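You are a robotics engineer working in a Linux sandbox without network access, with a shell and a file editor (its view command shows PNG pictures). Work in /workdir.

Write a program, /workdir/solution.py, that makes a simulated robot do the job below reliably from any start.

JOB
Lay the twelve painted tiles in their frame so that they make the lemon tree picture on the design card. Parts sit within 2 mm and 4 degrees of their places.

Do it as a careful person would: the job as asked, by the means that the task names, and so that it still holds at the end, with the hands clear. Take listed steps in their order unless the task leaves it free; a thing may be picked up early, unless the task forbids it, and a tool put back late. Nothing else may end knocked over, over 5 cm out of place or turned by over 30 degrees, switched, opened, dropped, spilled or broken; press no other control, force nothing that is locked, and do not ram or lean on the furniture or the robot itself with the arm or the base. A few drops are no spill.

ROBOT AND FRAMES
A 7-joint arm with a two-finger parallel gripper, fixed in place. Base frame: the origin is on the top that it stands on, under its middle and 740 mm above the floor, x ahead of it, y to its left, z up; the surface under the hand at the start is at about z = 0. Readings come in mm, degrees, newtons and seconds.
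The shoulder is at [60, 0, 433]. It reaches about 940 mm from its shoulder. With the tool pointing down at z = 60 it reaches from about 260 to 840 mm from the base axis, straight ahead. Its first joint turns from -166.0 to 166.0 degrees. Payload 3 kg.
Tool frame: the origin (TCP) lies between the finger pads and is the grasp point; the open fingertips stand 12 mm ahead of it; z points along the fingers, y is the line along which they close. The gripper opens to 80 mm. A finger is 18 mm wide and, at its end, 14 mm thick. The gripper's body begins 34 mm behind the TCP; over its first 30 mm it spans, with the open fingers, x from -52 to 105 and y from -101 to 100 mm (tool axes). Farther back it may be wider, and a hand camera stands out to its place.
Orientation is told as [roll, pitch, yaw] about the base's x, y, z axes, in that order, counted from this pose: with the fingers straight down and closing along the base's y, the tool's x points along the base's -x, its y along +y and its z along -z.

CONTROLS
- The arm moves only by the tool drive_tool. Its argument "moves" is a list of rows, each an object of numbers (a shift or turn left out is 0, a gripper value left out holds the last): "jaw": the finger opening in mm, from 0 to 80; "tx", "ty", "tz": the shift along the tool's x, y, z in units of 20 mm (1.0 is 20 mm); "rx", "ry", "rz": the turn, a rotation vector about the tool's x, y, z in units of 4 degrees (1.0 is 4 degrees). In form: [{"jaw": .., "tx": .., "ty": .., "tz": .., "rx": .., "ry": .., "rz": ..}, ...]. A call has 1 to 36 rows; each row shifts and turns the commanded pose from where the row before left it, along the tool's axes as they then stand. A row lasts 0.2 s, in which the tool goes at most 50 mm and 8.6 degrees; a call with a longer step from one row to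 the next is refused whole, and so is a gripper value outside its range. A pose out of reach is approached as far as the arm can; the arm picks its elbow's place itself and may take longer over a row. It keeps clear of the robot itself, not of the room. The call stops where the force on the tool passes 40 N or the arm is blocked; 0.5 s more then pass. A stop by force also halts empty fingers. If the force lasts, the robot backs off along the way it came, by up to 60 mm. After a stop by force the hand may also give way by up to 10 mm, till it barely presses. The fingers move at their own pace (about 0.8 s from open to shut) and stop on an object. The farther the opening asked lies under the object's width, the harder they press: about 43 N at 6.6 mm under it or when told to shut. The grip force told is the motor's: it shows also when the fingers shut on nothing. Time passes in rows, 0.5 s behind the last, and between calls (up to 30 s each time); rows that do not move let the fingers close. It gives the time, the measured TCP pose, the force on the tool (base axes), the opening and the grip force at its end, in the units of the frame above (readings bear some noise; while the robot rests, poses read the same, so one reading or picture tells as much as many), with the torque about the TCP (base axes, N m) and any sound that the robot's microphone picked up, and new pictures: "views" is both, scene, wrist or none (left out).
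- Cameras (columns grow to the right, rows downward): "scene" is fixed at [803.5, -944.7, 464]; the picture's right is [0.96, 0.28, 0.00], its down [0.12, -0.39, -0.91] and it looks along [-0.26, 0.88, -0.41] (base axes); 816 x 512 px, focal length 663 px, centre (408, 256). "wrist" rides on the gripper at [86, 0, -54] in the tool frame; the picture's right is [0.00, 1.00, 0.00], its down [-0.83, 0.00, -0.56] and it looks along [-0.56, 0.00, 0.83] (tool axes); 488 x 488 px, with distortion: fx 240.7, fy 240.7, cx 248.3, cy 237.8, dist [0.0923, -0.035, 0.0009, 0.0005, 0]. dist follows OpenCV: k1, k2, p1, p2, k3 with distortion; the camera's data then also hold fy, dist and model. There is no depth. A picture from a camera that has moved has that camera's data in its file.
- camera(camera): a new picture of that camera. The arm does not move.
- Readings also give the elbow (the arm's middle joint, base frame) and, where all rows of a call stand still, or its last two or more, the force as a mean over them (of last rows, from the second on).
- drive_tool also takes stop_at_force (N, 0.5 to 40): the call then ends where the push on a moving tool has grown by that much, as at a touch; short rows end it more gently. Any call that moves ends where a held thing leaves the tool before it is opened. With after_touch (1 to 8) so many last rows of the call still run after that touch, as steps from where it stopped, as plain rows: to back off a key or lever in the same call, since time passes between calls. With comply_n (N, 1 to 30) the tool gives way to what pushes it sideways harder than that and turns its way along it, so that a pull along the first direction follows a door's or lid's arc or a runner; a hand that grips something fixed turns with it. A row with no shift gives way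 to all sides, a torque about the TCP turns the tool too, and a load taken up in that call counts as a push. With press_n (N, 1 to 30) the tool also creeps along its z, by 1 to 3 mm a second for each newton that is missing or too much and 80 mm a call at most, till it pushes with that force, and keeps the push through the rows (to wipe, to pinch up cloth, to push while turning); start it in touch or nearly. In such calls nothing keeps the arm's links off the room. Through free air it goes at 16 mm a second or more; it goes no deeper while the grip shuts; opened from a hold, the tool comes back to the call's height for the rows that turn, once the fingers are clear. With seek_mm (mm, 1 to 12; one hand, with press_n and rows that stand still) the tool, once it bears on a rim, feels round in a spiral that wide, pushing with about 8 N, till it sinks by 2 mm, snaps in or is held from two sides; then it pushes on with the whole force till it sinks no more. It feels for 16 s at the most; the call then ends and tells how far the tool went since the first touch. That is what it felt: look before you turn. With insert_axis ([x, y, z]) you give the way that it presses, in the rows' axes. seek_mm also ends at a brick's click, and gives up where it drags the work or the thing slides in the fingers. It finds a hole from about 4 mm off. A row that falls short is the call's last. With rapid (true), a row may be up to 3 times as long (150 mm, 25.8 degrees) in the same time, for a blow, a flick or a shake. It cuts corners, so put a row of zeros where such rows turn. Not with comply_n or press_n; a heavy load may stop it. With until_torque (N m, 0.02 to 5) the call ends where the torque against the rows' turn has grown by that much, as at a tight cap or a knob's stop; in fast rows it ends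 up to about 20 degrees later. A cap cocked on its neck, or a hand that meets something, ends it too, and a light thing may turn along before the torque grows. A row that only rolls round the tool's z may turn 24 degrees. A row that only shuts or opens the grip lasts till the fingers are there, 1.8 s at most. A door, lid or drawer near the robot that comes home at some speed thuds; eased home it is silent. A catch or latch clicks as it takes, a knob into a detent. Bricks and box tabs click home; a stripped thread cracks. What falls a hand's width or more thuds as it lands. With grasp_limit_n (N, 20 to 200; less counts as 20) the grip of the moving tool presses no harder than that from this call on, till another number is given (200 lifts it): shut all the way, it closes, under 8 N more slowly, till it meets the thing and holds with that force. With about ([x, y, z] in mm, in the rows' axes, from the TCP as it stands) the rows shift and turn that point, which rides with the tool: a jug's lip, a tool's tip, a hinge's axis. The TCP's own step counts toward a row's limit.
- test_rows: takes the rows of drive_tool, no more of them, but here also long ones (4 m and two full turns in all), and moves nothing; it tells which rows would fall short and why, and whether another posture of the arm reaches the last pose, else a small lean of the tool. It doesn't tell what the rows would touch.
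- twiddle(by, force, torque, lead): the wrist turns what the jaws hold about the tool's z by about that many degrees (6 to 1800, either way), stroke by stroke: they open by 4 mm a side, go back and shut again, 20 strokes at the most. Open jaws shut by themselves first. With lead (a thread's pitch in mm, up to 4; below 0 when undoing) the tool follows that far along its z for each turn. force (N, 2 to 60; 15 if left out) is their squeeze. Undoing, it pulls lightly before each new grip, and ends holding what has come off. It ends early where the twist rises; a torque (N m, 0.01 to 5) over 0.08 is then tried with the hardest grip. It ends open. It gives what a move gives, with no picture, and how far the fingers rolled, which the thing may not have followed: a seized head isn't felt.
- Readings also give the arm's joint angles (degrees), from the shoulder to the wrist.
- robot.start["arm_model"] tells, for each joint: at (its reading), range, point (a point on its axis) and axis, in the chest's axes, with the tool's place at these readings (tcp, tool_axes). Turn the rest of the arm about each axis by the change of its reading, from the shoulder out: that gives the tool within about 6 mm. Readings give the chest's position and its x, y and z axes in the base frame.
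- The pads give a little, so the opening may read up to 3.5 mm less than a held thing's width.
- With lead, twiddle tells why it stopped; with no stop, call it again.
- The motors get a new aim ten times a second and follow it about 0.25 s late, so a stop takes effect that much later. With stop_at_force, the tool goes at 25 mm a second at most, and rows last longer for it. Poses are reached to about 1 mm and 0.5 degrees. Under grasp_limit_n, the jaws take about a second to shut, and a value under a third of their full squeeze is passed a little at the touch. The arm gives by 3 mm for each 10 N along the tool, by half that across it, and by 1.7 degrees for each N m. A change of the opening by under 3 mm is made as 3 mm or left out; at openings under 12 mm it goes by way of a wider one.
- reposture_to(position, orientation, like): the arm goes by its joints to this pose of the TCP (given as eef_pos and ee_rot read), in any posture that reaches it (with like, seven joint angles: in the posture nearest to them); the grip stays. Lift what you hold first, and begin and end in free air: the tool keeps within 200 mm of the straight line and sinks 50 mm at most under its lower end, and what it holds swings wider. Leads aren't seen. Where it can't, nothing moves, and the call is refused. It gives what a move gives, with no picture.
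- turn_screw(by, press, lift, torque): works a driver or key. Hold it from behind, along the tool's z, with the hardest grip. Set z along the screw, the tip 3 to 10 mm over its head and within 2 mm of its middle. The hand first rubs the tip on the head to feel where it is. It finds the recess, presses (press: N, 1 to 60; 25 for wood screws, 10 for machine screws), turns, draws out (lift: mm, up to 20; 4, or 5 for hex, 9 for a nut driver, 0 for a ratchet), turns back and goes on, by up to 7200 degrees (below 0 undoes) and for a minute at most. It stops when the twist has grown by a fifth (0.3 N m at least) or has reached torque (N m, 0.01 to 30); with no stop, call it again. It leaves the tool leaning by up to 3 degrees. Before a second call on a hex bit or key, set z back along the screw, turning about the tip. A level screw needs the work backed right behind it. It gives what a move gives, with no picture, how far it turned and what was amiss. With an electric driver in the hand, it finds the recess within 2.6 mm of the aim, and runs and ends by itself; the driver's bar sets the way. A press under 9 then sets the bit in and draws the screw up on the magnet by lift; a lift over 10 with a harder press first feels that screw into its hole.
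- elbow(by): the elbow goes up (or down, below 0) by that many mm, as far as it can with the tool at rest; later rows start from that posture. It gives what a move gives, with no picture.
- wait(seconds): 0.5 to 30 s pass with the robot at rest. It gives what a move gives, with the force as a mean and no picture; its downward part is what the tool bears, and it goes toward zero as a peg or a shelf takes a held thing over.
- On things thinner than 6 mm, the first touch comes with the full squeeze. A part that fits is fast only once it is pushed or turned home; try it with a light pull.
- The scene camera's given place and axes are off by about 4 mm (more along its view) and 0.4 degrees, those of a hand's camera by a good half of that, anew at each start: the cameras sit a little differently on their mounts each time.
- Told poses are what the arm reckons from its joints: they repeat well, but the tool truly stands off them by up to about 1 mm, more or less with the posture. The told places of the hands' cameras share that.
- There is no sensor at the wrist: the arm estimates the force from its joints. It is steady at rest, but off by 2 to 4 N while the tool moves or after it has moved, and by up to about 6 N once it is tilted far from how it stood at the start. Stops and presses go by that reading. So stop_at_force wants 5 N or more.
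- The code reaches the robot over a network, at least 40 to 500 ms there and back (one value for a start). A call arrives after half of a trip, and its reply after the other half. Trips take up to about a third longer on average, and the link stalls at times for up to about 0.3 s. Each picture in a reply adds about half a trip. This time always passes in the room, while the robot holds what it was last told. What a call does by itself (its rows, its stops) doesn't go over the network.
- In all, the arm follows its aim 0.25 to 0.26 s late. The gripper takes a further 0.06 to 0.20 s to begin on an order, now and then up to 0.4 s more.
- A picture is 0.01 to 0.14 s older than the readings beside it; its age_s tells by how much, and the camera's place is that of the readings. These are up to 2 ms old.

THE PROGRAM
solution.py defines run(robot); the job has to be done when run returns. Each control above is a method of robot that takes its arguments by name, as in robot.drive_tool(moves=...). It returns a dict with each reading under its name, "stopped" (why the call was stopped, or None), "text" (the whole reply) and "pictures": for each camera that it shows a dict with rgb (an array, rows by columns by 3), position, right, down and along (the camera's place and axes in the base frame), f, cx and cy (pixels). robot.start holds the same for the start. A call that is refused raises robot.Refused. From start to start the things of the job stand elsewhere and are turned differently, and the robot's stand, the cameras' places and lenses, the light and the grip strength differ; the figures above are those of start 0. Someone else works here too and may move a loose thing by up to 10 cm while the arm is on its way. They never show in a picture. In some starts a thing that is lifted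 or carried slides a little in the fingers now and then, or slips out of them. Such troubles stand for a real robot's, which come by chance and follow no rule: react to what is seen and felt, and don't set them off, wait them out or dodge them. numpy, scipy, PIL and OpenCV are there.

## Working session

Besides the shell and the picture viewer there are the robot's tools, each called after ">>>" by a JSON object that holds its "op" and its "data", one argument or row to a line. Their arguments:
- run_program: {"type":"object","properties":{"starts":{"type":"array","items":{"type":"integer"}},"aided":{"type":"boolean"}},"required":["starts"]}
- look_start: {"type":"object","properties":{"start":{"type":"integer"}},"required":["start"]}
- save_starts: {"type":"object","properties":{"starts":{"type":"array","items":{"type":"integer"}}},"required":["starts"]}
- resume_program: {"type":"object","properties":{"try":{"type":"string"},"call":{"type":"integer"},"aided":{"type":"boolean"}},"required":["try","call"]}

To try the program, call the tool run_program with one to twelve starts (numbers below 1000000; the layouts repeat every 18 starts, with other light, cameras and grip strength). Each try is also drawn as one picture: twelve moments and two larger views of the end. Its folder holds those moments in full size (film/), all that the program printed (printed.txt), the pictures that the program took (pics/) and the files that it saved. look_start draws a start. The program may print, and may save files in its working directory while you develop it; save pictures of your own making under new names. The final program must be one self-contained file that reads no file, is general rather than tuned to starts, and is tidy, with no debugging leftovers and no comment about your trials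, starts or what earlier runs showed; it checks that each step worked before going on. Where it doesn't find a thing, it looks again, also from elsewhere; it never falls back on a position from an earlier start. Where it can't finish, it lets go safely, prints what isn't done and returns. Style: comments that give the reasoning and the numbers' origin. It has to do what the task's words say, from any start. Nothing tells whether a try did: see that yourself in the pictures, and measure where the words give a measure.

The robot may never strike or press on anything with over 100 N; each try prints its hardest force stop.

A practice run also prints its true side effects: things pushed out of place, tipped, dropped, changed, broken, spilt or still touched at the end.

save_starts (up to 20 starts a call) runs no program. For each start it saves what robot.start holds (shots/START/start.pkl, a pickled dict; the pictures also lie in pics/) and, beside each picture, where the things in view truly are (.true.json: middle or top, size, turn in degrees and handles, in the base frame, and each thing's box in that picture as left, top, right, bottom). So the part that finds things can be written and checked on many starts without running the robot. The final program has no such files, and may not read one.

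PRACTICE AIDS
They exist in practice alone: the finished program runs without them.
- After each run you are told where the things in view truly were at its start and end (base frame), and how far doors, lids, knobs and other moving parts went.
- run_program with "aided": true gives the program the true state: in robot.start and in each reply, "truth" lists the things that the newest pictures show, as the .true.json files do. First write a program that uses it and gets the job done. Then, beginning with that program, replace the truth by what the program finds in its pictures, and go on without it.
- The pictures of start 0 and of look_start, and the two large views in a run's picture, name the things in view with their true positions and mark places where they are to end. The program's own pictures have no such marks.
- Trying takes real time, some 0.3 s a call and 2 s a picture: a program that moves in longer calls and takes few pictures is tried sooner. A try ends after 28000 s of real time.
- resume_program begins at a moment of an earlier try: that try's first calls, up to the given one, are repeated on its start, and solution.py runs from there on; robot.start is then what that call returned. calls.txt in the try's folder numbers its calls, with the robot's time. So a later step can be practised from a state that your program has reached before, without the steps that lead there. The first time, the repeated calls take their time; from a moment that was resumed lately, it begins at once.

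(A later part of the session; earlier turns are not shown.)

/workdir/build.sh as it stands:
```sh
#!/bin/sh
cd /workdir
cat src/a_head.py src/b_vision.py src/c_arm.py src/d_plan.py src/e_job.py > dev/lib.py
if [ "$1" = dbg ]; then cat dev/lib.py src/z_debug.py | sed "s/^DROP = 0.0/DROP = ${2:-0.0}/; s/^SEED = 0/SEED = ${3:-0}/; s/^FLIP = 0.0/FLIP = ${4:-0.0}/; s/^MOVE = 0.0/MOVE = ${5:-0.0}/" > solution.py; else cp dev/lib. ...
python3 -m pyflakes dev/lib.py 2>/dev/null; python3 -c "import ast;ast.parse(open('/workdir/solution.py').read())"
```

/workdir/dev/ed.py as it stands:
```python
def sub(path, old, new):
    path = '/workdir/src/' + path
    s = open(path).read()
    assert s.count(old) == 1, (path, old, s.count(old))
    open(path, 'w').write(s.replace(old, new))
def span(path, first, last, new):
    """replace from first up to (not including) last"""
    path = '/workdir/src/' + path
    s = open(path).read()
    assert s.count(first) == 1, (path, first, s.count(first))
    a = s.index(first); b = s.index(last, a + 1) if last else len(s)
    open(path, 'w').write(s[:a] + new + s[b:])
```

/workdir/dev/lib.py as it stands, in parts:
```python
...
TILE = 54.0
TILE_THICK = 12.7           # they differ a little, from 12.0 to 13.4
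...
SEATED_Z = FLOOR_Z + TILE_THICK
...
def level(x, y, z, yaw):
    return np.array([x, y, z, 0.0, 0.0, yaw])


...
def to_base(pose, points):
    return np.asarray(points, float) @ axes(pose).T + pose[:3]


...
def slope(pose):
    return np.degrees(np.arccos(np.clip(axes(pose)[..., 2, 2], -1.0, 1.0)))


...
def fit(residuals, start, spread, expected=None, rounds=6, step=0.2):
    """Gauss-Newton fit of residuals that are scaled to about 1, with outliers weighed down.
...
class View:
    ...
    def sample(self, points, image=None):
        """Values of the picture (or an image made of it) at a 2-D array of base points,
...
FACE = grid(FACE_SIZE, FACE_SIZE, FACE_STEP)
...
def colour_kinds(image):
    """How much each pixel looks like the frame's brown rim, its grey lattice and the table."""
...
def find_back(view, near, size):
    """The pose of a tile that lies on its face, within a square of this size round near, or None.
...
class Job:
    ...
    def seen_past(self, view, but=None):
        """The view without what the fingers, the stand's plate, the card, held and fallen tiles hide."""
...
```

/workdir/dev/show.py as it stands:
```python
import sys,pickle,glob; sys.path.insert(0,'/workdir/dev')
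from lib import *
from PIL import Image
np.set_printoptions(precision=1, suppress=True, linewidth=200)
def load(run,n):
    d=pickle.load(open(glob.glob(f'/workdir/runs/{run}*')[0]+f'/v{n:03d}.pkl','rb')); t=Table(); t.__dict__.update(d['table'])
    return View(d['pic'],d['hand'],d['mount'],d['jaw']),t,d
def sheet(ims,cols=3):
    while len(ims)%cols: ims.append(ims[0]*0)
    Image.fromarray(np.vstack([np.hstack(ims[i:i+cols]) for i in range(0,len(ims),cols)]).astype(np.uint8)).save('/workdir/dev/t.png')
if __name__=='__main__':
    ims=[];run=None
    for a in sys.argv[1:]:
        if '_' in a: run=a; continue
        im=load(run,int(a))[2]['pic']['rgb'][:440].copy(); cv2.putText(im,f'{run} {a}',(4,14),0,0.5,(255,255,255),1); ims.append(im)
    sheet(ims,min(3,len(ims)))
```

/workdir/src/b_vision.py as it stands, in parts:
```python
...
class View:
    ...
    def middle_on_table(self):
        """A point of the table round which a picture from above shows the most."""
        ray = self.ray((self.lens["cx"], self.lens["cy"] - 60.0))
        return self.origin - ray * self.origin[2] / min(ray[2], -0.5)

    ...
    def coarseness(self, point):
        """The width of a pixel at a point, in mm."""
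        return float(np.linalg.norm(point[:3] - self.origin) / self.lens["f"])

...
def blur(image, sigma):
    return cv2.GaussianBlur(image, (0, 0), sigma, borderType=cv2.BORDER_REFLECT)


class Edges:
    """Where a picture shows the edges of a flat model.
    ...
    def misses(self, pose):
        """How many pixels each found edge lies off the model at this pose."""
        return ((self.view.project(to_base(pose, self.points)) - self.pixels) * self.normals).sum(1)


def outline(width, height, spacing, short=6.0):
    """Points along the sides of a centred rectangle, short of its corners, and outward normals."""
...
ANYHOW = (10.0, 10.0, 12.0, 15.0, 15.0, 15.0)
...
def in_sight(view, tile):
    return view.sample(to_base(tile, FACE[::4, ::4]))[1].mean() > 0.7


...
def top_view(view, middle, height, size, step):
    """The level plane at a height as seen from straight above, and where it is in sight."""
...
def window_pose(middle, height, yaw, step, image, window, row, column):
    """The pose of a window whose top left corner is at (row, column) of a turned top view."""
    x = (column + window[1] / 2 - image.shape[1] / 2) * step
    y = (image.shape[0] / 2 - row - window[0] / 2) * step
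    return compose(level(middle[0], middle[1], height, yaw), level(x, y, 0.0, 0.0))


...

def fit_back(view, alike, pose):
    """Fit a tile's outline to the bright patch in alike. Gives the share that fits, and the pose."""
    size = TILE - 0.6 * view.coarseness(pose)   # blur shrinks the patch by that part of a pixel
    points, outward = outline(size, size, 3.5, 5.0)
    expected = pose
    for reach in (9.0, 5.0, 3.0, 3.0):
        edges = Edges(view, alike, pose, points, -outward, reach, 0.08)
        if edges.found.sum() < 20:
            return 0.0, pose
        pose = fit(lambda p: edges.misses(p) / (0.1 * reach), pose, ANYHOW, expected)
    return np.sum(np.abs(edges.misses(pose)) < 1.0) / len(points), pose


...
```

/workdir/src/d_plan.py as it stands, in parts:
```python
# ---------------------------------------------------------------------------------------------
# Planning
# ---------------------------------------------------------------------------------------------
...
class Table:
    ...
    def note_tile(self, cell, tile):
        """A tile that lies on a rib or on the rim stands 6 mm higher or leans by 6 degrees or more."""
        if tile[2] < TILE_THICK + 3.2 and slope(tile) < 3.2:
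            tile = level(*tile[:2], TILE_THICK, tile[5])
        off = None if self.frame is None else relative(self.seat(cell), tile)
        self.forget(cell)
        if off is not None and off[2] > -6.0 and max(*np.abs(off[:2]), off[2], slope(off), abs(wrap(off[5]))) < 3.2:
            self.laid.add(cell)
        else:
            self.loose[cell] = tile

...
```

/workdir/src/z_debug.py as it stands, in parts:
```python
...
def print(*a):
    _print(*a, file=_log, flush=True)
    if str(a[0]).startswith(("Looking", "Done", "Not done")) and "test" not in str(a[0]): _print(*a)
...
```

>>> {"op": "run_program", "data": {
  "starts": [18,19]
}}

```text
start 18: the program ran to its end; ended at 1594 s after 934 calls; force stops 0; side effects: none; picture: runs/020_start18/film.png
truly, at the start (base frame, mm): tile frame middle [534.0, -112.0, 10.0], turned 46.0 degrees; painted tile middle [809.0, -359.0, 6.0], turned 31.0 degrees; painted tile middle [260.0, -29.0, 6.0], turned -82.0 degrees; painted tile middle [839.0, -259.0, 6.0], turned 136.0 degrees; painted tile middle [536.0, 153.0, 6.0], turned -55.0 degrees; painted tile middle [584.0, -339.0, 6.0], turned 32.0 degrees; painted tile middle [671.0, -369.0, 6.0], turned -134.0 degrees; painted tile middle [339.0, -91.0, 6.0], turned 50.0 degrees; painted tile middle [291.0, 140.0, 6.0], turned 22.0 degrees; painted tile middle [739.0, -211.0, 7.0], turned 89.0 degrees; painted tile middle [386.0, 29.0, 7.0], turned -78.0 degrees; painted tile middle [500.0, -427.0, 7.0], turned -124.0 degrees; painted tile middle [412.0, 132.0, 7.0], turned 131.0 degrees; design card middle [763.0, 46.0, 133.0], turned -41.0 degrees
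truly, at the end (base frame, mm): tile frame middle [534.0, -112.0, 10.0], turned 46.0 degrees; painted tile middle [432.0, -135.0, 18.0], turned 47.0 degrees; painted tile middle [472.0, -94.0, 18.0], turned 47.0 degrees; painted tile middle [512.0, -51.0, 18.0], turned 46.0 degrees; painted tile middle [427.0, 182.0, 6.0], turned 126.0 degrees; painted tile middle [475.0, -175.0, 18.0], turned 46.0 degrees; painted tile middle [514.0, -134.0, 18.0], turned 47.0 degrees; painted tile middle [555.0, -92.0, 18.0], turned 46.0 degrees; painted tile middle [594.0, -49.0, 18.0], turned 46.0 degrees; painted tile middle [516.0, -215.0, 19.0], turned 46.0 degrees; painted tile middle [557.0, -173.0, 19.0], turned 46.0 degrees; painted tile middle [596.0, -131.0, 19.0], turned 47.0 degrees; painted tile middle [637.0, -89.0, 19.0], turned 46.0 degrees; design card middle [763.0, 46.0, 133.0], turned -41.0 degrees
Looking again: a move was stopped.
Looking again: tile 6 is not in the fingers as it should be.
Looking again: a move was stopped.
Looking again: a tile that lies on its face is not where it was.
Looking again: a tile that lies on its face is not where it was.
Looking again: a tile that lies on its face is not where it was.
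Looking again: a tile that lies on its face is not where it was.
Looking again: a tile that lies on its face is not where it was.
Looking again: a tile that lies on its face is not where it was.
Looking again: a tile that lies on its face is not where it was.
Looking again: a tile that lies on its face is not where it was.
Looking again: a move was stopped.
Looking again: tile 1 did not come up.
Looking again: a tile that lies on its face is not where it was.
Looking again: a tile that lies on its face is not where it was.
Not done: tiles [4] (counted row by row) are not in their places.

start 19: the program ran to its end; ended at 714 s after 380 calls; force stops 0; side effects: none; picture: runs/020_start19/film.png
truly, at the start (base frame, mm): tile frame middle [348.0, -305.0, 10.0], turned 4.0 degrees; painted tile middle [546.0, -278.0, 6.0], turned -12.0 degrees; painted tile middle [325.0, -605.0, 6.0], turned -112.0 degrees; painted tile middle [722.0, -369.0, 6.0], turned -177.0 degrees; painted tile middle [6.0, -312.0, 6.0], turned 162.0 degrees; painted tile middle [643.0, -475.0, 6.0], turned -19.0 degrees; painted tile middle [594.0, -159.0, 6.0], turned 99.0 degrees; painted tile middle [375.0, -522.0, 6.0], turned -82.0 degrees; painted tile middle [84.0, -176.0, 6.0], turned 29.0 degrees; painted tile middle [706.0, -144.0, 7.0], turned 48.0 degrees; painted tile middle [141.0, -298.0, 7.0], turned 32.0 degrees; painted tile middle [513.0, -518.0, 7.0], turned -86.0 degrees; painted tile middle [-2.0, -401.0, 7.0], turned -77.0 degrees; design card middle [342.0, -48.0, 133.0], turned 4.0 degrees
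truly, at the end (base frame, mm): tile frame middle [348.0, -305.0, 10.0], turned 4.0 degrees; painted tile middle [257.0, -254.0, 18.0], turned 4.0 degrees; painted tile middle [315.0, -249.0, 18.0], turned 5.0 degrees; painted tile middle [372.0, -245.0, 18.0], turned 5.0 degrees; painted tile middle [431.0, -240.0, 18.0], turned 4.0 degrees; painted tile middle [262.0, -311.0, 18.0], turned 5.0 degrees; painted tile middle [319.0, -307.0, 18.0], turned 4.0 degrees; painted tile middle [377.0, -302.0, 18.0], turned 4.0 degrees; painted tile middle [435.0, -298.0, 18.0], turned 4.0 degrees; painted tile middle [266.0, -369.0, 19.0], turned 5.0 degrees; painted tile middle [324.0, -365.0, 19.0], turned 4.0 degrees; painted tile middle [382.0, -360.0, 19.0], turned 4.0 degrees; painted tile middle [440.0, -356.0, 19.0], turned 4.0 degrees; design card middle [342.0, -48.0, 133.0], turned 4.0 degrees
Looking again: a tile that lies on its face is not where it was.
Looking again: a tile that lies on its face is not where it was.
Done: all twelve tiles lie in the frame as on the card.
```

```bash
cd /workdir; for r in 020_start18 020_start19; do grep -B1 -E "FLIP|DROPPED|\[-1\]|turn_one \[\] True" runs/$r/log.txt | grep -vE "^--|find_frame|search_tiles|turn_one \[\] False|put_in|SEAT" | sed -E 's/array//g; s/ +/ /g' | cut -c1-140 | head -48; echo; done
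```

```text
 [171s] take [9] False (64.2, ([0. , 0. , 3.3, 0. , 0. , 0. ]))
 FLIPPING 10
 [177s] look 23 at [ 500.6 -423.5 62. -0.2 0. -124.2] q [-22 51 -20 106 33 29 59]
 [177s] locate [-1] [ 499.9 -427. 13.6 -0.5 0.5 235.2] 
 [181s] feel [] False ('take', 'off', ([-0.1, 0.2, -1.5, 0.2, 0. , 0.3]), 'held', None)
 [185s] take [-1] True (53.2, ([0., 0., 5., 0., 0., 0.]))
 [199s] look 24 at [ 494.9 -394.2 62. 0.1 44.9 -34.4] q [-35 71 -9 60 3 94 -8]
 [199s] locate [-1] [ 476.1 -381.9 13.1 1.6 1.9 236.4] 
 [204s] feel [] False ('take', 'off', ([ 0.1, 0.1, -0.4, -0.2, 0.2, -0.2]), 'held', None)
 [207s] take [-1] True (53.0, ([ -0. , 25. , 3.8, 0. , 45. , -270. ]))
 [236s] look 26 at [ 484.3 -381.7 147. -0.1 0.3 134.9] q [ -69 35 26 120 -30 30 -157]
 [236s] locate [-1] [ 494. -393.6 12.4 0.6 -0.5 -34.3] 
 [236s] inspect [-1] None (3, {})
 [236s] turn_one [] True 
 FLIPPED 10 [ 494. -393.6 12.7 0. 0. -34.3]
 [244s] look 27 at [ 494. -392.7 61.5 0.3 0.2 -34.5] q [-34 46 -7 113 14 22 -18]
 [244s] locate [-1] [ 495.1 -394. 12.5 0.6 0.6 -34. ] 
 [248s] feel [] False ('take', 'off', ([ 0. , 0.2, -0.4, 0. , -0.1, -0. ]), 'held', None)
 [251s] take [-1] True (53.2, ([0., 0., 5., 0., 0., 0.]))
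 [257s] look 28 at [ 574.6 -273.6 146.8 0. -0.2 -30. ] q [-18 33 -10 119 11 28 -6]
 [257s] locate [-1] [ 539.2 -313.5 11.8 -0.3 0.8 -38.1] 
 [257s] inspect [-1] None (3, {})
 [264s] look 30 at [ 552.9 -322.1 146.9 0.1 0. -30. ] q [-22 34 -11 117 13 29 -12]
 [264s] locate [-1] [ 539.7 -313.2 11.5 0.2 0.5 -38. ] 
 [264s] inspect [-1] None (3, {})
 [342s] look 37 at [ 554. -321.3 146.8 0. 0.2 -30.1] q [-22 34 -11 117 12 30 -11]
 [342s] locate [-1] [ 539.8 -313.2 11.4 -0.1 0.6 -38.1] 
 [342s] inspect [-1] None (3, {})
 [446s] look 48 at [ 524.9 -364.1 60.9 0. 44.6 -38. ] q [-32 72 -11 58 10 95 -4]
 [446s] locate [-1] [ 505.9 -348.7 11.6 0.2 1.8 -38. ] 
 [450s] feel [] False ('take', 'off', ([-0.2, 0.5, 0. , 0. , 0.3, 0. ]), 'held', None)
 [453s] take [-1] True (53.0, ([25. , -0. , 3.8, -0. , 45. , 0. ]))
 [478s] turn_one [] True 
 FLIPPING 3
 [508s] look 53 at [527.1 160.9 63.2 0.1 -0.1 125.1] q [ -1 39 14 130 -37 14 -79]
 [508s] locate [-1] [534.2 153. 12.9 -0.6 0.1 305.3] 
 [512s] feel [] False ('take', 'off', ([-1.3, 0.1, -0.3, 0.1, -0.1, 0.4]), 'held', None)
 [515s] take [-1] True (53.2, ([-10., -0., 5., 0., 0., 180.]))
 [530s] look 54 at [444.4 196.8 61. -0.1 45. 35.3] q [ 25 47 4 110 -8 68 -1]
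 [530s] locate [-1] [426.1 181.2 12.8 -0.3 1. 304.9] 
 [535s] feel [] False ('take', 'off', ([ 0.6, 0.5, -0.4, -0.1, -0. , -0.1]), 'held', None)
 [538s] take [-1] True (53.2, ([ 0. , 25. , 3.8, 0. , 45. , -270. ]))
 [569s] look 56 at [428.7 188.6 147.1 -0.1 0. 210.2] q [ -23 24 41 148 -50 20 -147]
 [569s] locate [-1] [442.2 195.8 11.2 1.1 0.3 -54.9] 
 [569s] inspect [-1] None (6, {})
 [569s] turn_one [] True 
 FLIPPED 3 [442.2 195.8 12.7 0. 0. -54.9]
 [617s] look 60 at [462.2 210.8 60.7 -0.3 45.2 34.8] q [ 54 54 -25 104 17 73 -17]

 FLIPPING 8
 [178s] look 19 at [ 709.9 -138.7 64. 0. -0.2 48.8] q [-27 56 16 94 -24 34 -47]
 [178s] locate [-1] [ 707.1 -143.3 13.3 -0.6 0.5 48.2] 
 [183s] feel [] False ('take', 'off', ([-0.4, 0.4, -0.3, 0. , -0.2, 0.1]), 'held', None)
 [186s] take [-1] True (53.4, ([0., 0., 5., 0., 0., 0.]))
 [203s] look 20 at [ 555.2 -255.9 61.2 0.1 45. -41.2] q [-34 64 5 75 4 86 10]
 [203s] locate [-1] [ 538. -240.7 12.7 0.2 -0.7 48.3] 
 [208s] feel [] False ('take', 'off', ([ 0. , -0.6, -0.2, 0.1, 0.1, 0. ]), 'held', None)
 [211s] take [-1] True (53.4, ([ -0. , -25. , 3.8, 0. , 45. , -90. ]))
 [243s] look 22 at [ 544. -244.7 146.9 0. -0.1 134.9] q [ -71 38 41 124 -47 34 -130]
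 [243s] locate [-1] [ 554.5 -256. 12.2 -0.8 0.4 -41.4] 
 [243s] inspect [-1] None (3, {})
 [243s] turn_one [] True 
 FLIPPED 8 [ 554.5 -256. 12.7 0. 0. -41.4]
 [252s] look 23 at [ 554.7 -255.7 63. 0.1 -0.1 -41.3] q [-31 42 3 120 -7 18 19]
 [252s] locate [-1] [ 556.1 -257.3 12.5 0.3 1.1 -42. ] 
 [256s] feel [] False ('take', 'off', ([0.5, 0.3, 0.4, 0. , 0. , 0.2]), 'held', None)
 [259s] take [-1] True (53.0, ([0., 0., 5., 0., 0., 0.]))
 DROPPED back [ 103.9 -0.3 -0. 0. 0. -159. ]
 [272s] look 24 at [ 444.6 -310.1 146.6 0.3 0. -120.1] q [-22 25 -14 137 18 20 68]
 [272s] locate [-1] [ 449. -299.9 29.6 -0.4 1.6 -157. ] ASTRAY
 [276s] locate [-1] [ 449.8 -299.8 31.9 -0.2 3.6 -156.8] ASTRAY
 [276s] inspect [-1] None (3, {-1: ([ 14.4, -119.1, 7.2, -0.2, 3.7, -161.3])})
 [287s] look 27 at [ 456.8 -311.8 146.7 -0.1 0. -59.9] q [-35 25 -2 135 3 20 20]
 [287s] locate [-1] [ 449.6 -299.6 31.4 4.5 0.6 -66.4] ASTRAY
 [290s] locate [-1] [ 450.1 -300.1 31.7 3.7 0. -66.8] ASTRAY
 [290s] inspect [-1] None (3, {-1: ([ 14.4, -119.2, 7.1, 3.8, 0.1, -71.4])})
 [293s] look 29 at [ 453.2 -309.4 80.2 -0.1 0.2 -66.8] q [-35 35 -2 132 6 13 24]
 [293s] locate [-1] None ASTRAY
 [314s] look 32 at [ 452.8 -313. 145.8 -0.1 0.3 -75. ] q [-35 25 -3 135 4 20 34]
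 [314s] locate [-1] [ 449.6 -299.4 32. 4.7 1.2 -66.4] ASTRAY
 [317s] locate [-1] [ 450. -300. 31.9 3.9 0.1 -66.5] ASTRAY
 [317s] inspect [-1] None (3, {-1: ([ 14.3, -119.2, 7.2, 3.9, 0.2, -71.1])})
 [321s] look 34 at [ 453.9 -309.3 80.4 0. -0.1 -66.3] q [-37 35 -1 132 2 12 26]
 [321s] locate [-1] None ASTRAY
 [330s] look 36 at [ 457. -311.8 146.6 -0.1 -0.1 -60. ] q [-37 25 -1 135 0 20 22]
 [330s] locate [-1] [ 449.6 -299.6 31.6 0.5 -5.2 23.6] ASTRAY
 [333s] locate [-1] [ 449.9 -300.1 32. 0.1 -3.4 23.3] ASTRAY
 [333s] inspect [-1] None (3, {-1: ([ 14.5, -119.2, 7. , 0.2, -3.4, 18.7])})
 [339s] look 38 at [ 459.6 -295.9 82.2 -0.1 -0.2 23.5] q [-53 36 12 132 -28 14 -40]
 [339s] locate [-1] [ 450.2 -298.6 31.5 -1.6 -3. 22.9] ASTRAY
 [343s] feel [] False ('take', 'off', ([ 0.4, -0. , -0.2, -0.1, 0.3, -0.1]), 'held', None)
 [347s] take [-1] True (53.4, ([10.7, 0. , 4.9, -0.1, 3.4, -0. ]))
 [569s] look 60 at [ 553. -308.5 61.5 0.1 44.8 -21.8] q [-27 69 -5 64 -2 92 -8]
 [569s] locate [-1] [ 530.1 -301.2 11.8 0.2 3.2 68.4] 
 [574s] feel [] False ('take', 'off', ([ 0.4, -0.3, -0.5, 0.1, -0.1, 0.3]), 'held', None)
 [577s] take [-1] True (53.4, ([ -0. , -25. , 3.8, 0. , 45. , -90. ]))
 [604s] turn_one [] True 
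```

```bash
cd /workdir/dev; cat > t_j.py <<'E'
from show import *
import lib
ims=[]
for run,n in (('020_start18',60),('020_start19',29),('020_start19',34)):
    v,t,d=load(run,n)
    class J: table=t; held=None
    w=Job.seen_past(J,v,-1); near=t.loose[-1]
    al=[]
    _f=lib.fit_back
    def f(view,alike,pose):
        r=_f(view,alike,pose); al.append(alike); print('  ',pose,r, np.mean(view.sample(to_base(r[1], FACE), alike)[0] > 0.3)); return r
    lib.fit_back=f; print(run,n,near,lib.find_back(w,near,280.0)); lib.fit_back=_f
    ims.append(v.rgb[:400]); ims.append((np.dstack([al[0] if al else 0*v.open,colour_kinds(v.rgb)[...,0]*0.5,w.open*0.3])*255)[:400])
sheet(ims[::2]+ims[1::2])
E
python3 t_j.py
```

```text
   [442.2 198.8  24.7   0.    0.  -90.9] (0.0, array([441.5, 199.1,  51. ,  19.1, -24.2, -68.9])) 0.707284473156605
   [442.2 198.8  24.7   0.    0.  -72.9] (np.float64(1.0), array([443.4, 196.6,  11.7,  -4.7,  -2.2, -55.1])) 0.9997772332368011
   [442.2 198.8  24.7   0.    0.  -54.9] (np.float64(1.0), array([443.4, 196.6,  11.7,  -4.7,  -2.2, -55.1])) 0.9997772332368011
   [442.2 198.8  24.7   0.    0.  -36.9] (np.float64(1.0), array([443.4, 196.6,  11.7,  -4.7,  -2.2, -55.1])) 0.9997772332368011
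   [442.2 198.8  24.7   0.    0.  -18.9] (0.0, array([443.4, 196.1,  33.6,  -9.2, -15.2, -55. ])) 0.8623301403430608
020_start18 60 [442.2 195.8  12.7   0.    0.  -54.9] [443.4 196.6  11.7  -4.7  -2.2 -55.1]
   [ 450.1 -300.1   24.7    0.     0.  -102.8] (np.float64(0.8666666666666667), array([ 450.1, -300.2,   31.9,    2.3,   -0.7,  -66.6])) 0.9411895745154822
   [ 450.1 -300.1   24.7    0.     0.   -84.8] (np.float64(0.95), array([ 449.6, -299.9,   32. ,    4.5,    0.7,  -66.4])) 0.942080641568278
   [ 450.1 -300.1   24.7    0.     0.   -66.8] (np.float64(0.9666666666666667), array([ 449.6, -299.9,   32. ,    4.6,    0.7,  -66.4])) 0.942080641568278
   [ 450.1 -300.1   24.7    0.     0.   -48.8] (np.float64(0.9666666666666667), array([ 449.6, -299.9,   32. ,    4.6,    0.7,  -66.4])) 0.9425261750946758
   [ 450.1 -300.1   24.7    0.     0.   -30.8] (0.0, array([ 455.3, -293.1,   33.5,  -36.7,    9. ,  -51.2])) 0.8661171753174426
020_start19 29 [ 450.1 -300.1   31.7    3.7    0.   -66.8] None
   [ 450.  -300.    24.7    0.     0.  -102.5] (np.float64(0.9166666666666666), array([ 449.9, -300. ,   32. ,    4.2,    0.5,  -66.7])) 0.9311650701715304
   [ 450.  -300.    24.7    0.     0.   -84.5] (np.float64(0.95), array([ 449.9, -300. ,   32. ,    4.2,    0.5,  -66.7])) 0.9309423034083315
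   [ 450.  -300.    24.7    0.     0.   -66.5] (np.float64(0.95), array([ 449.9, -300. ,   32. ,    4.2,    0.5,  -66.7])) 0.9311650701715304
   [ 450.  -300.    24.7    0.     0.   -48.5] (np.float64(0.95), array([ 449.9, -300. ,   32. ,    4.2,    0.5,  -66.7])) 0.9316106036979283
   [ 450.  -300.    24.7    0.     0.   -30.5] (0.0, array([ 460.2, -291.4,   42.7,  -36.5,   28.6,  -72.4])) 0.7790153709066607
020_start19 34 [ 450.  -300.    31.9    3.9    0.1  -66.5] None
```

View /workdir/dev/t.png

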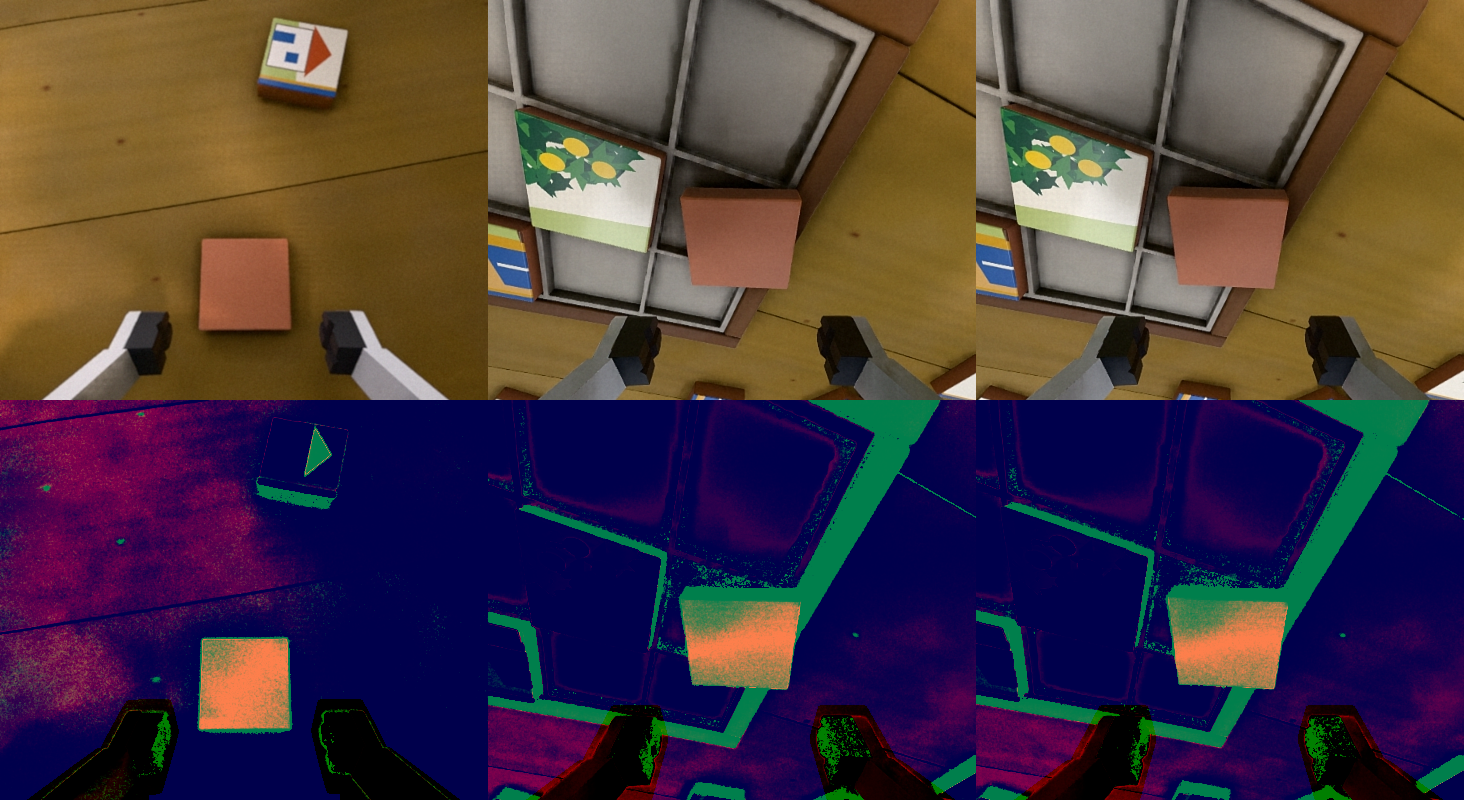

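```bash
cd /workdir/dev; python3 - <<'E'
from ed import *
span('b_vision.py','''def fit_back(view, alike, pose):''','''# ---------------------------------------------------------------------------------------------
# The frame''','''def fit_back(view, clay, pose):
    """Fit a tile's outline to a bright patch in the image clay. Gives the share that fits, and the pose."""
    points, outward = outline(TILE, TILE, 3.5, 5.0)
    expected = pose
    for reach in (9.0, 5.0, 3.0, 3.0):
        edges = Edges(view, clay, pose, points, -outward, reach, 6.0)
        if edges.found.sum() < 20:
            return 0.0, pose
        pose = fit(lambda p: edges.misses(p) / (0.1 * reach), pose, ANYHOW, expected)
    return np.sum(np.abs(edges.misses(pose)) < 1.0) / len(points), pose


def find_back(view, near, size):
    """The pose of a tile that lies on its face, within a square of this size round near, or None.

    Its back is bare clay. That has the hue of the frame's rim, but is over twice as wide and bright.
    """
    step = 3.0
    brown = colour_kinds(blur(view.rgb, 0.6))[..., 0]
    image, seen = top_view(view, near, SEATED_Z, size, step)
    depth = step * cv2.distanceTransform(np.uint8(seen & (colour_kinds(image)[..., 0] > 0.9)), cv2.DIST_L2, 3)
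    count, patches = cv2.connectedComponents(np.uint8(depth > TILE / 3))
    for patch in range(1, count):
        row, column = np.unravel_index((depth * (patches == patch)).argmax(), depth.shape)
        middle = window_pose(near, SEATED_Z, 0.0, step, image, (1, 1), row, column)
        share, pose = max((fit_back(view, brown * view.rgb[..., 0], level(*middle[:3], near[5] + turn))
                           for turn in range(-36, 37, 18)), key=lambda found: found[0])
        if share > 0.65 and 0.0 < pose[2] < 2 * SEATED_Z and view.sample(to_base(pose, FACE), brown)[0].mean() > 0.9:
            return pose
    return None


''')
sub('d_plan.py','''        """A tile that lies on a rib or on the rim stands 6 mm higher or leans by 6 degrees or more."""
        if tile[2] < TILE_THICK + 3.2 and slope(tile) < 3.2:
            tile = level(*tile[:2], TILE_THICK, tile[5])
        off =''','''        """Note a tile as flat on the table, as laid, or as lying anyhow.

        With an edge on another tile, it is 6 mm higher than on the table and leans by 13 degrees.
        With an edge on a rib, it leans by 6 degrees; with two, it is 6 mm higher than in its pocket.
        """
        if tile[2] < TILE_THICK + 3.2 and slope(tile) < 8.0:
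            tile = level(*tile[:2], TILE_THICK, tile[5])
        off =''')
E
cd ..; ./build.sh dbg 0 0 0.25; cd dev; cat > t_i.py <<'E'
from show import *
import time
for f in sorted(glob.glob('/workdir/runs/0[12][780]_start*/v*.pkl')):
    run,n=f.split('/')[-2],int(f[-7:-4])
    if run<'017': continue
    v,t,d=load(run,n)
    if d['held'] or t.card is None: continue
    if v.hand[2]<120 and run[:3]!='020': continue
    class J: table=t; held=None
    w=Job.seen_past(J,v,-1)
    truth=t.loose.get(-1)
    p=find_back(w,np.r_[v.middle_on_table(),0,0,0],900.0)
    vis=truth is not None and in_sight(w,truth)
    if p is not None or vis: print(run[4:],n,p,round(v.coarseness(truth if p is None else p),1), truth[:3] if p is None else '')
E
time python3 t_i.py | sed -E 's/ +/ /g' | paste - - | column -t -s$'\t'
```

```text
bash: column: command not found

real	0m53.806s
user	0m44.271s
sys	0m8.093s
```

```bash
cd /workdir/dev; python3 t_i.py > t_i.out; sed -E 's/ +/ /g; s/start//' t_i.out | paste - - - | cut -c1-170 | head -48
```

```text
9 36 [ 122.4 -343.4 15.1 -0.1 1.3 -8.9] 0.8 	9 37 [ 117.5 -342.9 29.4 -3.1 -4.4 -8.9] 1.4 	9 62 [ 116.2 -346.5 42.1 -1. -2.4 -9.2] 1.7 
9 64 [ 124.2 -337.5 21.8 0.8 -0.8 -8.4] 1.9 	9 68 [ 107. -339.5 25.6 1.1 -14.2 -8.3] 2.0 	9 83 [ 132.4 -366.7 21.7 0.7 -0.1 7.3] 1.8 
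9 87 [ 124.3 -362.6 25.6 -8.2 -5.8 7.5] 1.4 	9 88 [ 122.4 -353.9 36. 4.2 -2.6 8.6] 1.6 	9 100 [ 128.2 -362.8 27. -0.1 -11. 7.6] 1.4 
9 101 [ 107.5 -357.3 39.2 1.4 -8.4 9.4] 1.6 	9 106 [ 129.5 -353.9 26.8 0.5 -1.1 8.1] 2.3 	9 109 [ 101.8 -354. 42.7 3.1 -9.2 9.9] 2.1 
12 7 [ 676.9 -295.2 17.7 2.4 9.9 30.9] 2.0 	18 23 None 0.6 [ 499.7 -424. 12.7]	18 24 None 0.6 [ 474.7 -380.6 12.7]
18 25 [ 503. -401.6 42.6 0.1 4.6 -33.7] 1.4 	18 26 [ 497.5 -396.5 21.5 -0.4 5.1 -34. ] 0.8 	18 27 [ 493.7 -392.8 15.5 0.4 0.1 -34. ] 0.6 
18 28 [ 538.1 -310.8 19.4 0.6 0.2 -37.7] 0.8 	18 29 [ 531.2 -304. 42. 0.2 3. -38.2] 1.4 	18 30 [ 537.5 -312. 20.4 1.2 0.9 -37.9] 0.8 
18 31 None 0.9 [ 539.7 -313.2 12.7]	18 36 [ 524.2 -311. 43.6 2.1 4.5 -37.3] 1.4 	18 37 [ 537.5 -311.9 20.8 0.6 1.1 -37.9] 0.8 
18 48 [ 506. -348.7 16.3 0.3 1.9 -37.9] 0.6 	18 53 None 0.5 [535.3 152.8 12.7]	18 54 None 0.6 [424.2 182.6 12.7]
18 55 [451.3 201.7 39.2 -8.5 4.9 -56.4] 1.4 	18 56 [445.7 198.6 19.8 -2.8 7.5 35.6] 0.8 	18 60 [443.1 196.6 15. -2.8 -0.8 -54.9] 0.6 
18 61 [442.5 197.1 14.7 -0.2 -0.1 -55. ] 0.6 	18 62 [432.1 206.3 46.9 -1.4 -5.3 -55.2] 1.4 	18 63 [440. 199.3 21.4 0.2 -5.4 -55. ] 0.8 
18 64 [442.8 196.8 15.4 -2.4 -1.2 -54.7] 0.6 	18 65 [434.8 191.1 42. -5.5 1.8 -54.5] 1.4 	18 66 [439.2 194. 20.4 6.6 -0. -55. ] 0.8 
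18 69 [451.1 176.4 49.4 1. -3.9 -55.5] 1.9 	18 70 [438.8 194.7 21.3 4.7 2.2 -54.1] 0.8 	18 71 [-229.8 -622.3 25.9 -3.9 2.8 4.9] 2.8 
18 74 [439.5 193.2 21.5 4.7 -3. -55.9] 0.8 	18 75 [442.8 196.7 15.7 -1.4 -1.1 -54.7] 0.6 	18 76 [434.4 191.2 41.9 -5.3 0.4 -55.4] 1.4 
18 77 [439.1 194.4 20.2 6.6 -0.5 -55.1] 0.8 	18 80 [449.9 180.4 42.6 -2.5 -2.7 -53.3] 1.9 	18 81 [438.4 194.5 21.9 4. 3.1 -54. ] 0.8 
18 84 [440. 193. 21.5 4.9 -2.9 -55.9] 0.8 	18 85 [442.8 196.5 15.6 -2.6 -0.4 -54.9] 0.6 	18 86 [434.4 191.2 43.3 1.7 5.9 35.4] 1.4 
18 87 [439. 194.2 20.2 6.6 0.8 -54.9] 0.8 	18 91 [438.9 194.6 21.4 3.8 2.3 -54. ] 0.8 	18 94 [439.8 193.3 21. 5. -2.7 -55.7] 0.8 
18 95 [442.9 196.8 15.7 -3. -1.2 -54.8] 0.6 	18 96 [433. 190. 42.3 0.2 -6.1 35.1] 1.4 	18 97 [439.1 193.9 20.7 5.9 1.1 -54.7] 0.8 
18 101 [439.4 194.1 19.5 7.5 1.2 -54.7] 0.8 	18 103 [448.2 180.5 40.3 -0.8 0.3 -54.5] 1.9 	18 104 [440. 193.3 21. 6.4 -2.4 -55.8] 0.8 
18 105 [442.7 196.9 15.3 -2.5 -0.7 -54.9] 0.6 	18 106 [432.9 190.1 42.3 5.1 -2.1 -55.2] 1.4 	18 107 [439. 194.1 20.4 6.2 0.1 -54.9] 0.8 
18 111 [438.7 194.9 20.8 4.7 2.1 -54.1] 0.8 	18 112 [-233.4 -624.4 24.8 -5.1 4.6 1.9] 2.8 	18 115 [439.8 193. 21.7 4.7 -3. -55.9] 0.8 
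18 116 [442.8 196.9 15.7 -2.7 -1. -54.9] 0.6 	18 117 [432.6 189.7 44.1 4.7 2.9 -54.2] 1.4 	18 118 [439.3 194. 20.4 6.4 1.9 -54.3] 0.8 
18 121 [450.7 177.1 47.5 0.6 -3.9 -55.1] 1.9 	18 122 [438.4 194.5 21.2 4.7 2. -54. ] 0.8 	18 124 [449. 177.7 43.9 -0.7 -0.7 -54.3] 1.9 
18 125 [439.8 193.3 21.5 5.2 -2.1 -55.9] 0.8 	18 126 [442.8 196.7 15.8 -2.9 -0.7 -55. ] 0.6 	18 127 [434.8 191. 42.5 -5.5 1.7 -55. ] 1.4 
18 128 [439.1 193.9 20.6 6. 0.3 -55. ] 0.8 	18 132 [438.9 194.1 20.6 6.5 1.6 -54.5] 0.8 	18 135 [440. 193.2 21.5 5.4 -2.4 -55.7] 0.8 
18 142 [417.1 178.9 19.1 -0.5 -0.4 -55.1] 0.8 	18 148 [418.6 171.2 44. -4.4 0.6 -54.8] 1.4 	18 149 [422.5 179.3 20.9 6.9 -2.6 -55.7] 0.8 
18 150 [416.8 142.7 44.1 1. 0.4 -55.3] 2.2 	18 151 [427.2 178.1 22.4 -1.7 2.4 -54.4] 0.8 	18 155 [427.3 172.6 35.5 -1.1 -1.5 -54.7] 1.5 
18 156 [426. 177.8 22.8 -0.8 1.2 -54.7] 0.8 	18 160 [425.6 182.9 15. -0.9 -0.1 -55.3] 0.6 	18 161 [415.1 192.1 46.7 -0.9 -5.3 -55.3] 1.4 
18 162 [422.7 185. 21.8 -1.2 -5.4 -55.1] 0.8 	18 163 [425.5 182.9 15. -0.7 0.1 -55.1] 0.6 	18 164 [415. 191.9 46.3 -0.5 -4.8 -55.5] 1.4 
18 165 [422.8 184.8 22. -0.8 -5.4 -55.2] 0.8 	18 166 [425.3 182.9 14.8 -0.7 0.1 -55.1] 0.6 	18 167 [426. 182.6 15. -0.4 -0. -54.7] 0.6 
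18 168 [425.8 183.1 14.9 -0.9 0.1 -54.7] 0.6 	18 169 [425.3 182.4 14.8 -0.6 0.1 -54.7] 0.6 	18 170 [425.1 183.1 14.8 -0.1 -0.2 -54.7] 0.6 
18 172 [424.8 168.4 35.7 0.5 -0.9 -54.7] 1.6 	18 173 [424.5 177.1 23.5 2.5 -1.6 -54.9] 0.8 	19 19 None 0.5 [ 710.6 -139.9 12.7]
19 20 None 0.6 [ 537.4 -239.9 12.7]	19 21 [ 560.1 -261.7 33.7 1.7 4.3 -41.5] 1.4 	19 22 [ 556.4 -257.8 15.6 -0.8 7.7 -41.2] 0.8 
19 23 [ 554.9 -256.1 13.5 -0.2 0.3 -41.5] 0.5 	19 24 [ 451.9 -297.1 37.1 3.4 1.5 21.9] 0.7 	19 25 [ 449.4 -299.1 32.5 -0.4 -3.7 23.5] 0.5 
19 26 [ 447.1 -295.9 41.3 1.7 -5.7 24.2] 1.4 	19 27 [ 449. -299. 33.6 0.6 -4.1 23.8] 0.7 	19 28 [ 449.6 -299.2 32.4 -0.6 -4.1 23.7] 0.5 
19 29 [ 449.3 -299.1 32.6 -0.2 -3.7 23.6] 0.5 	19 31 [ 450. -298.8 32.6 -1.4 -6.3 24.6] 1.5 	19 32 [ 449.3 -298.8 34. 1. -4.2 23.7] 0.7 
19 33 [ 449.6 -299.3 32.5 -0.5 -4. 23.7] 0.5 	19 34 [ 449.4 -299.2 32.8 -0.4 -4. 23.6] 0.5 	19 35 [ 447.9 -297.2 38.4 1.3 -4.7 24.3] 1.4 
19 36 [ 449.1 -299. 33.7 0.6 -4.5 23.7] 0.7 	19 37 [ 449.3 -299.3 32.7 -0.6 -4. 23.6] 0.5 	19 38 [ 446.2 -300.6 33.2 0.4 -10.4 24.2] 0.5 
19 47 None 1.3 [ 529.9 -300.1 12.7]	19 50 [ 523.7 -313. 17.6 9.5 4.2 -16.9] 0.8 	19 53 None 1.0 [ 529.9 -300.1 12.7]
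19 56 None 1.3 [ 529.9 -300.1 12.7]	19 59 None 1.0 [ 529.9 -300.1 12.7]	19 60 [ 529.7 -301.5 13.3 0.3 -0.1 -21.7] 0.6 
```

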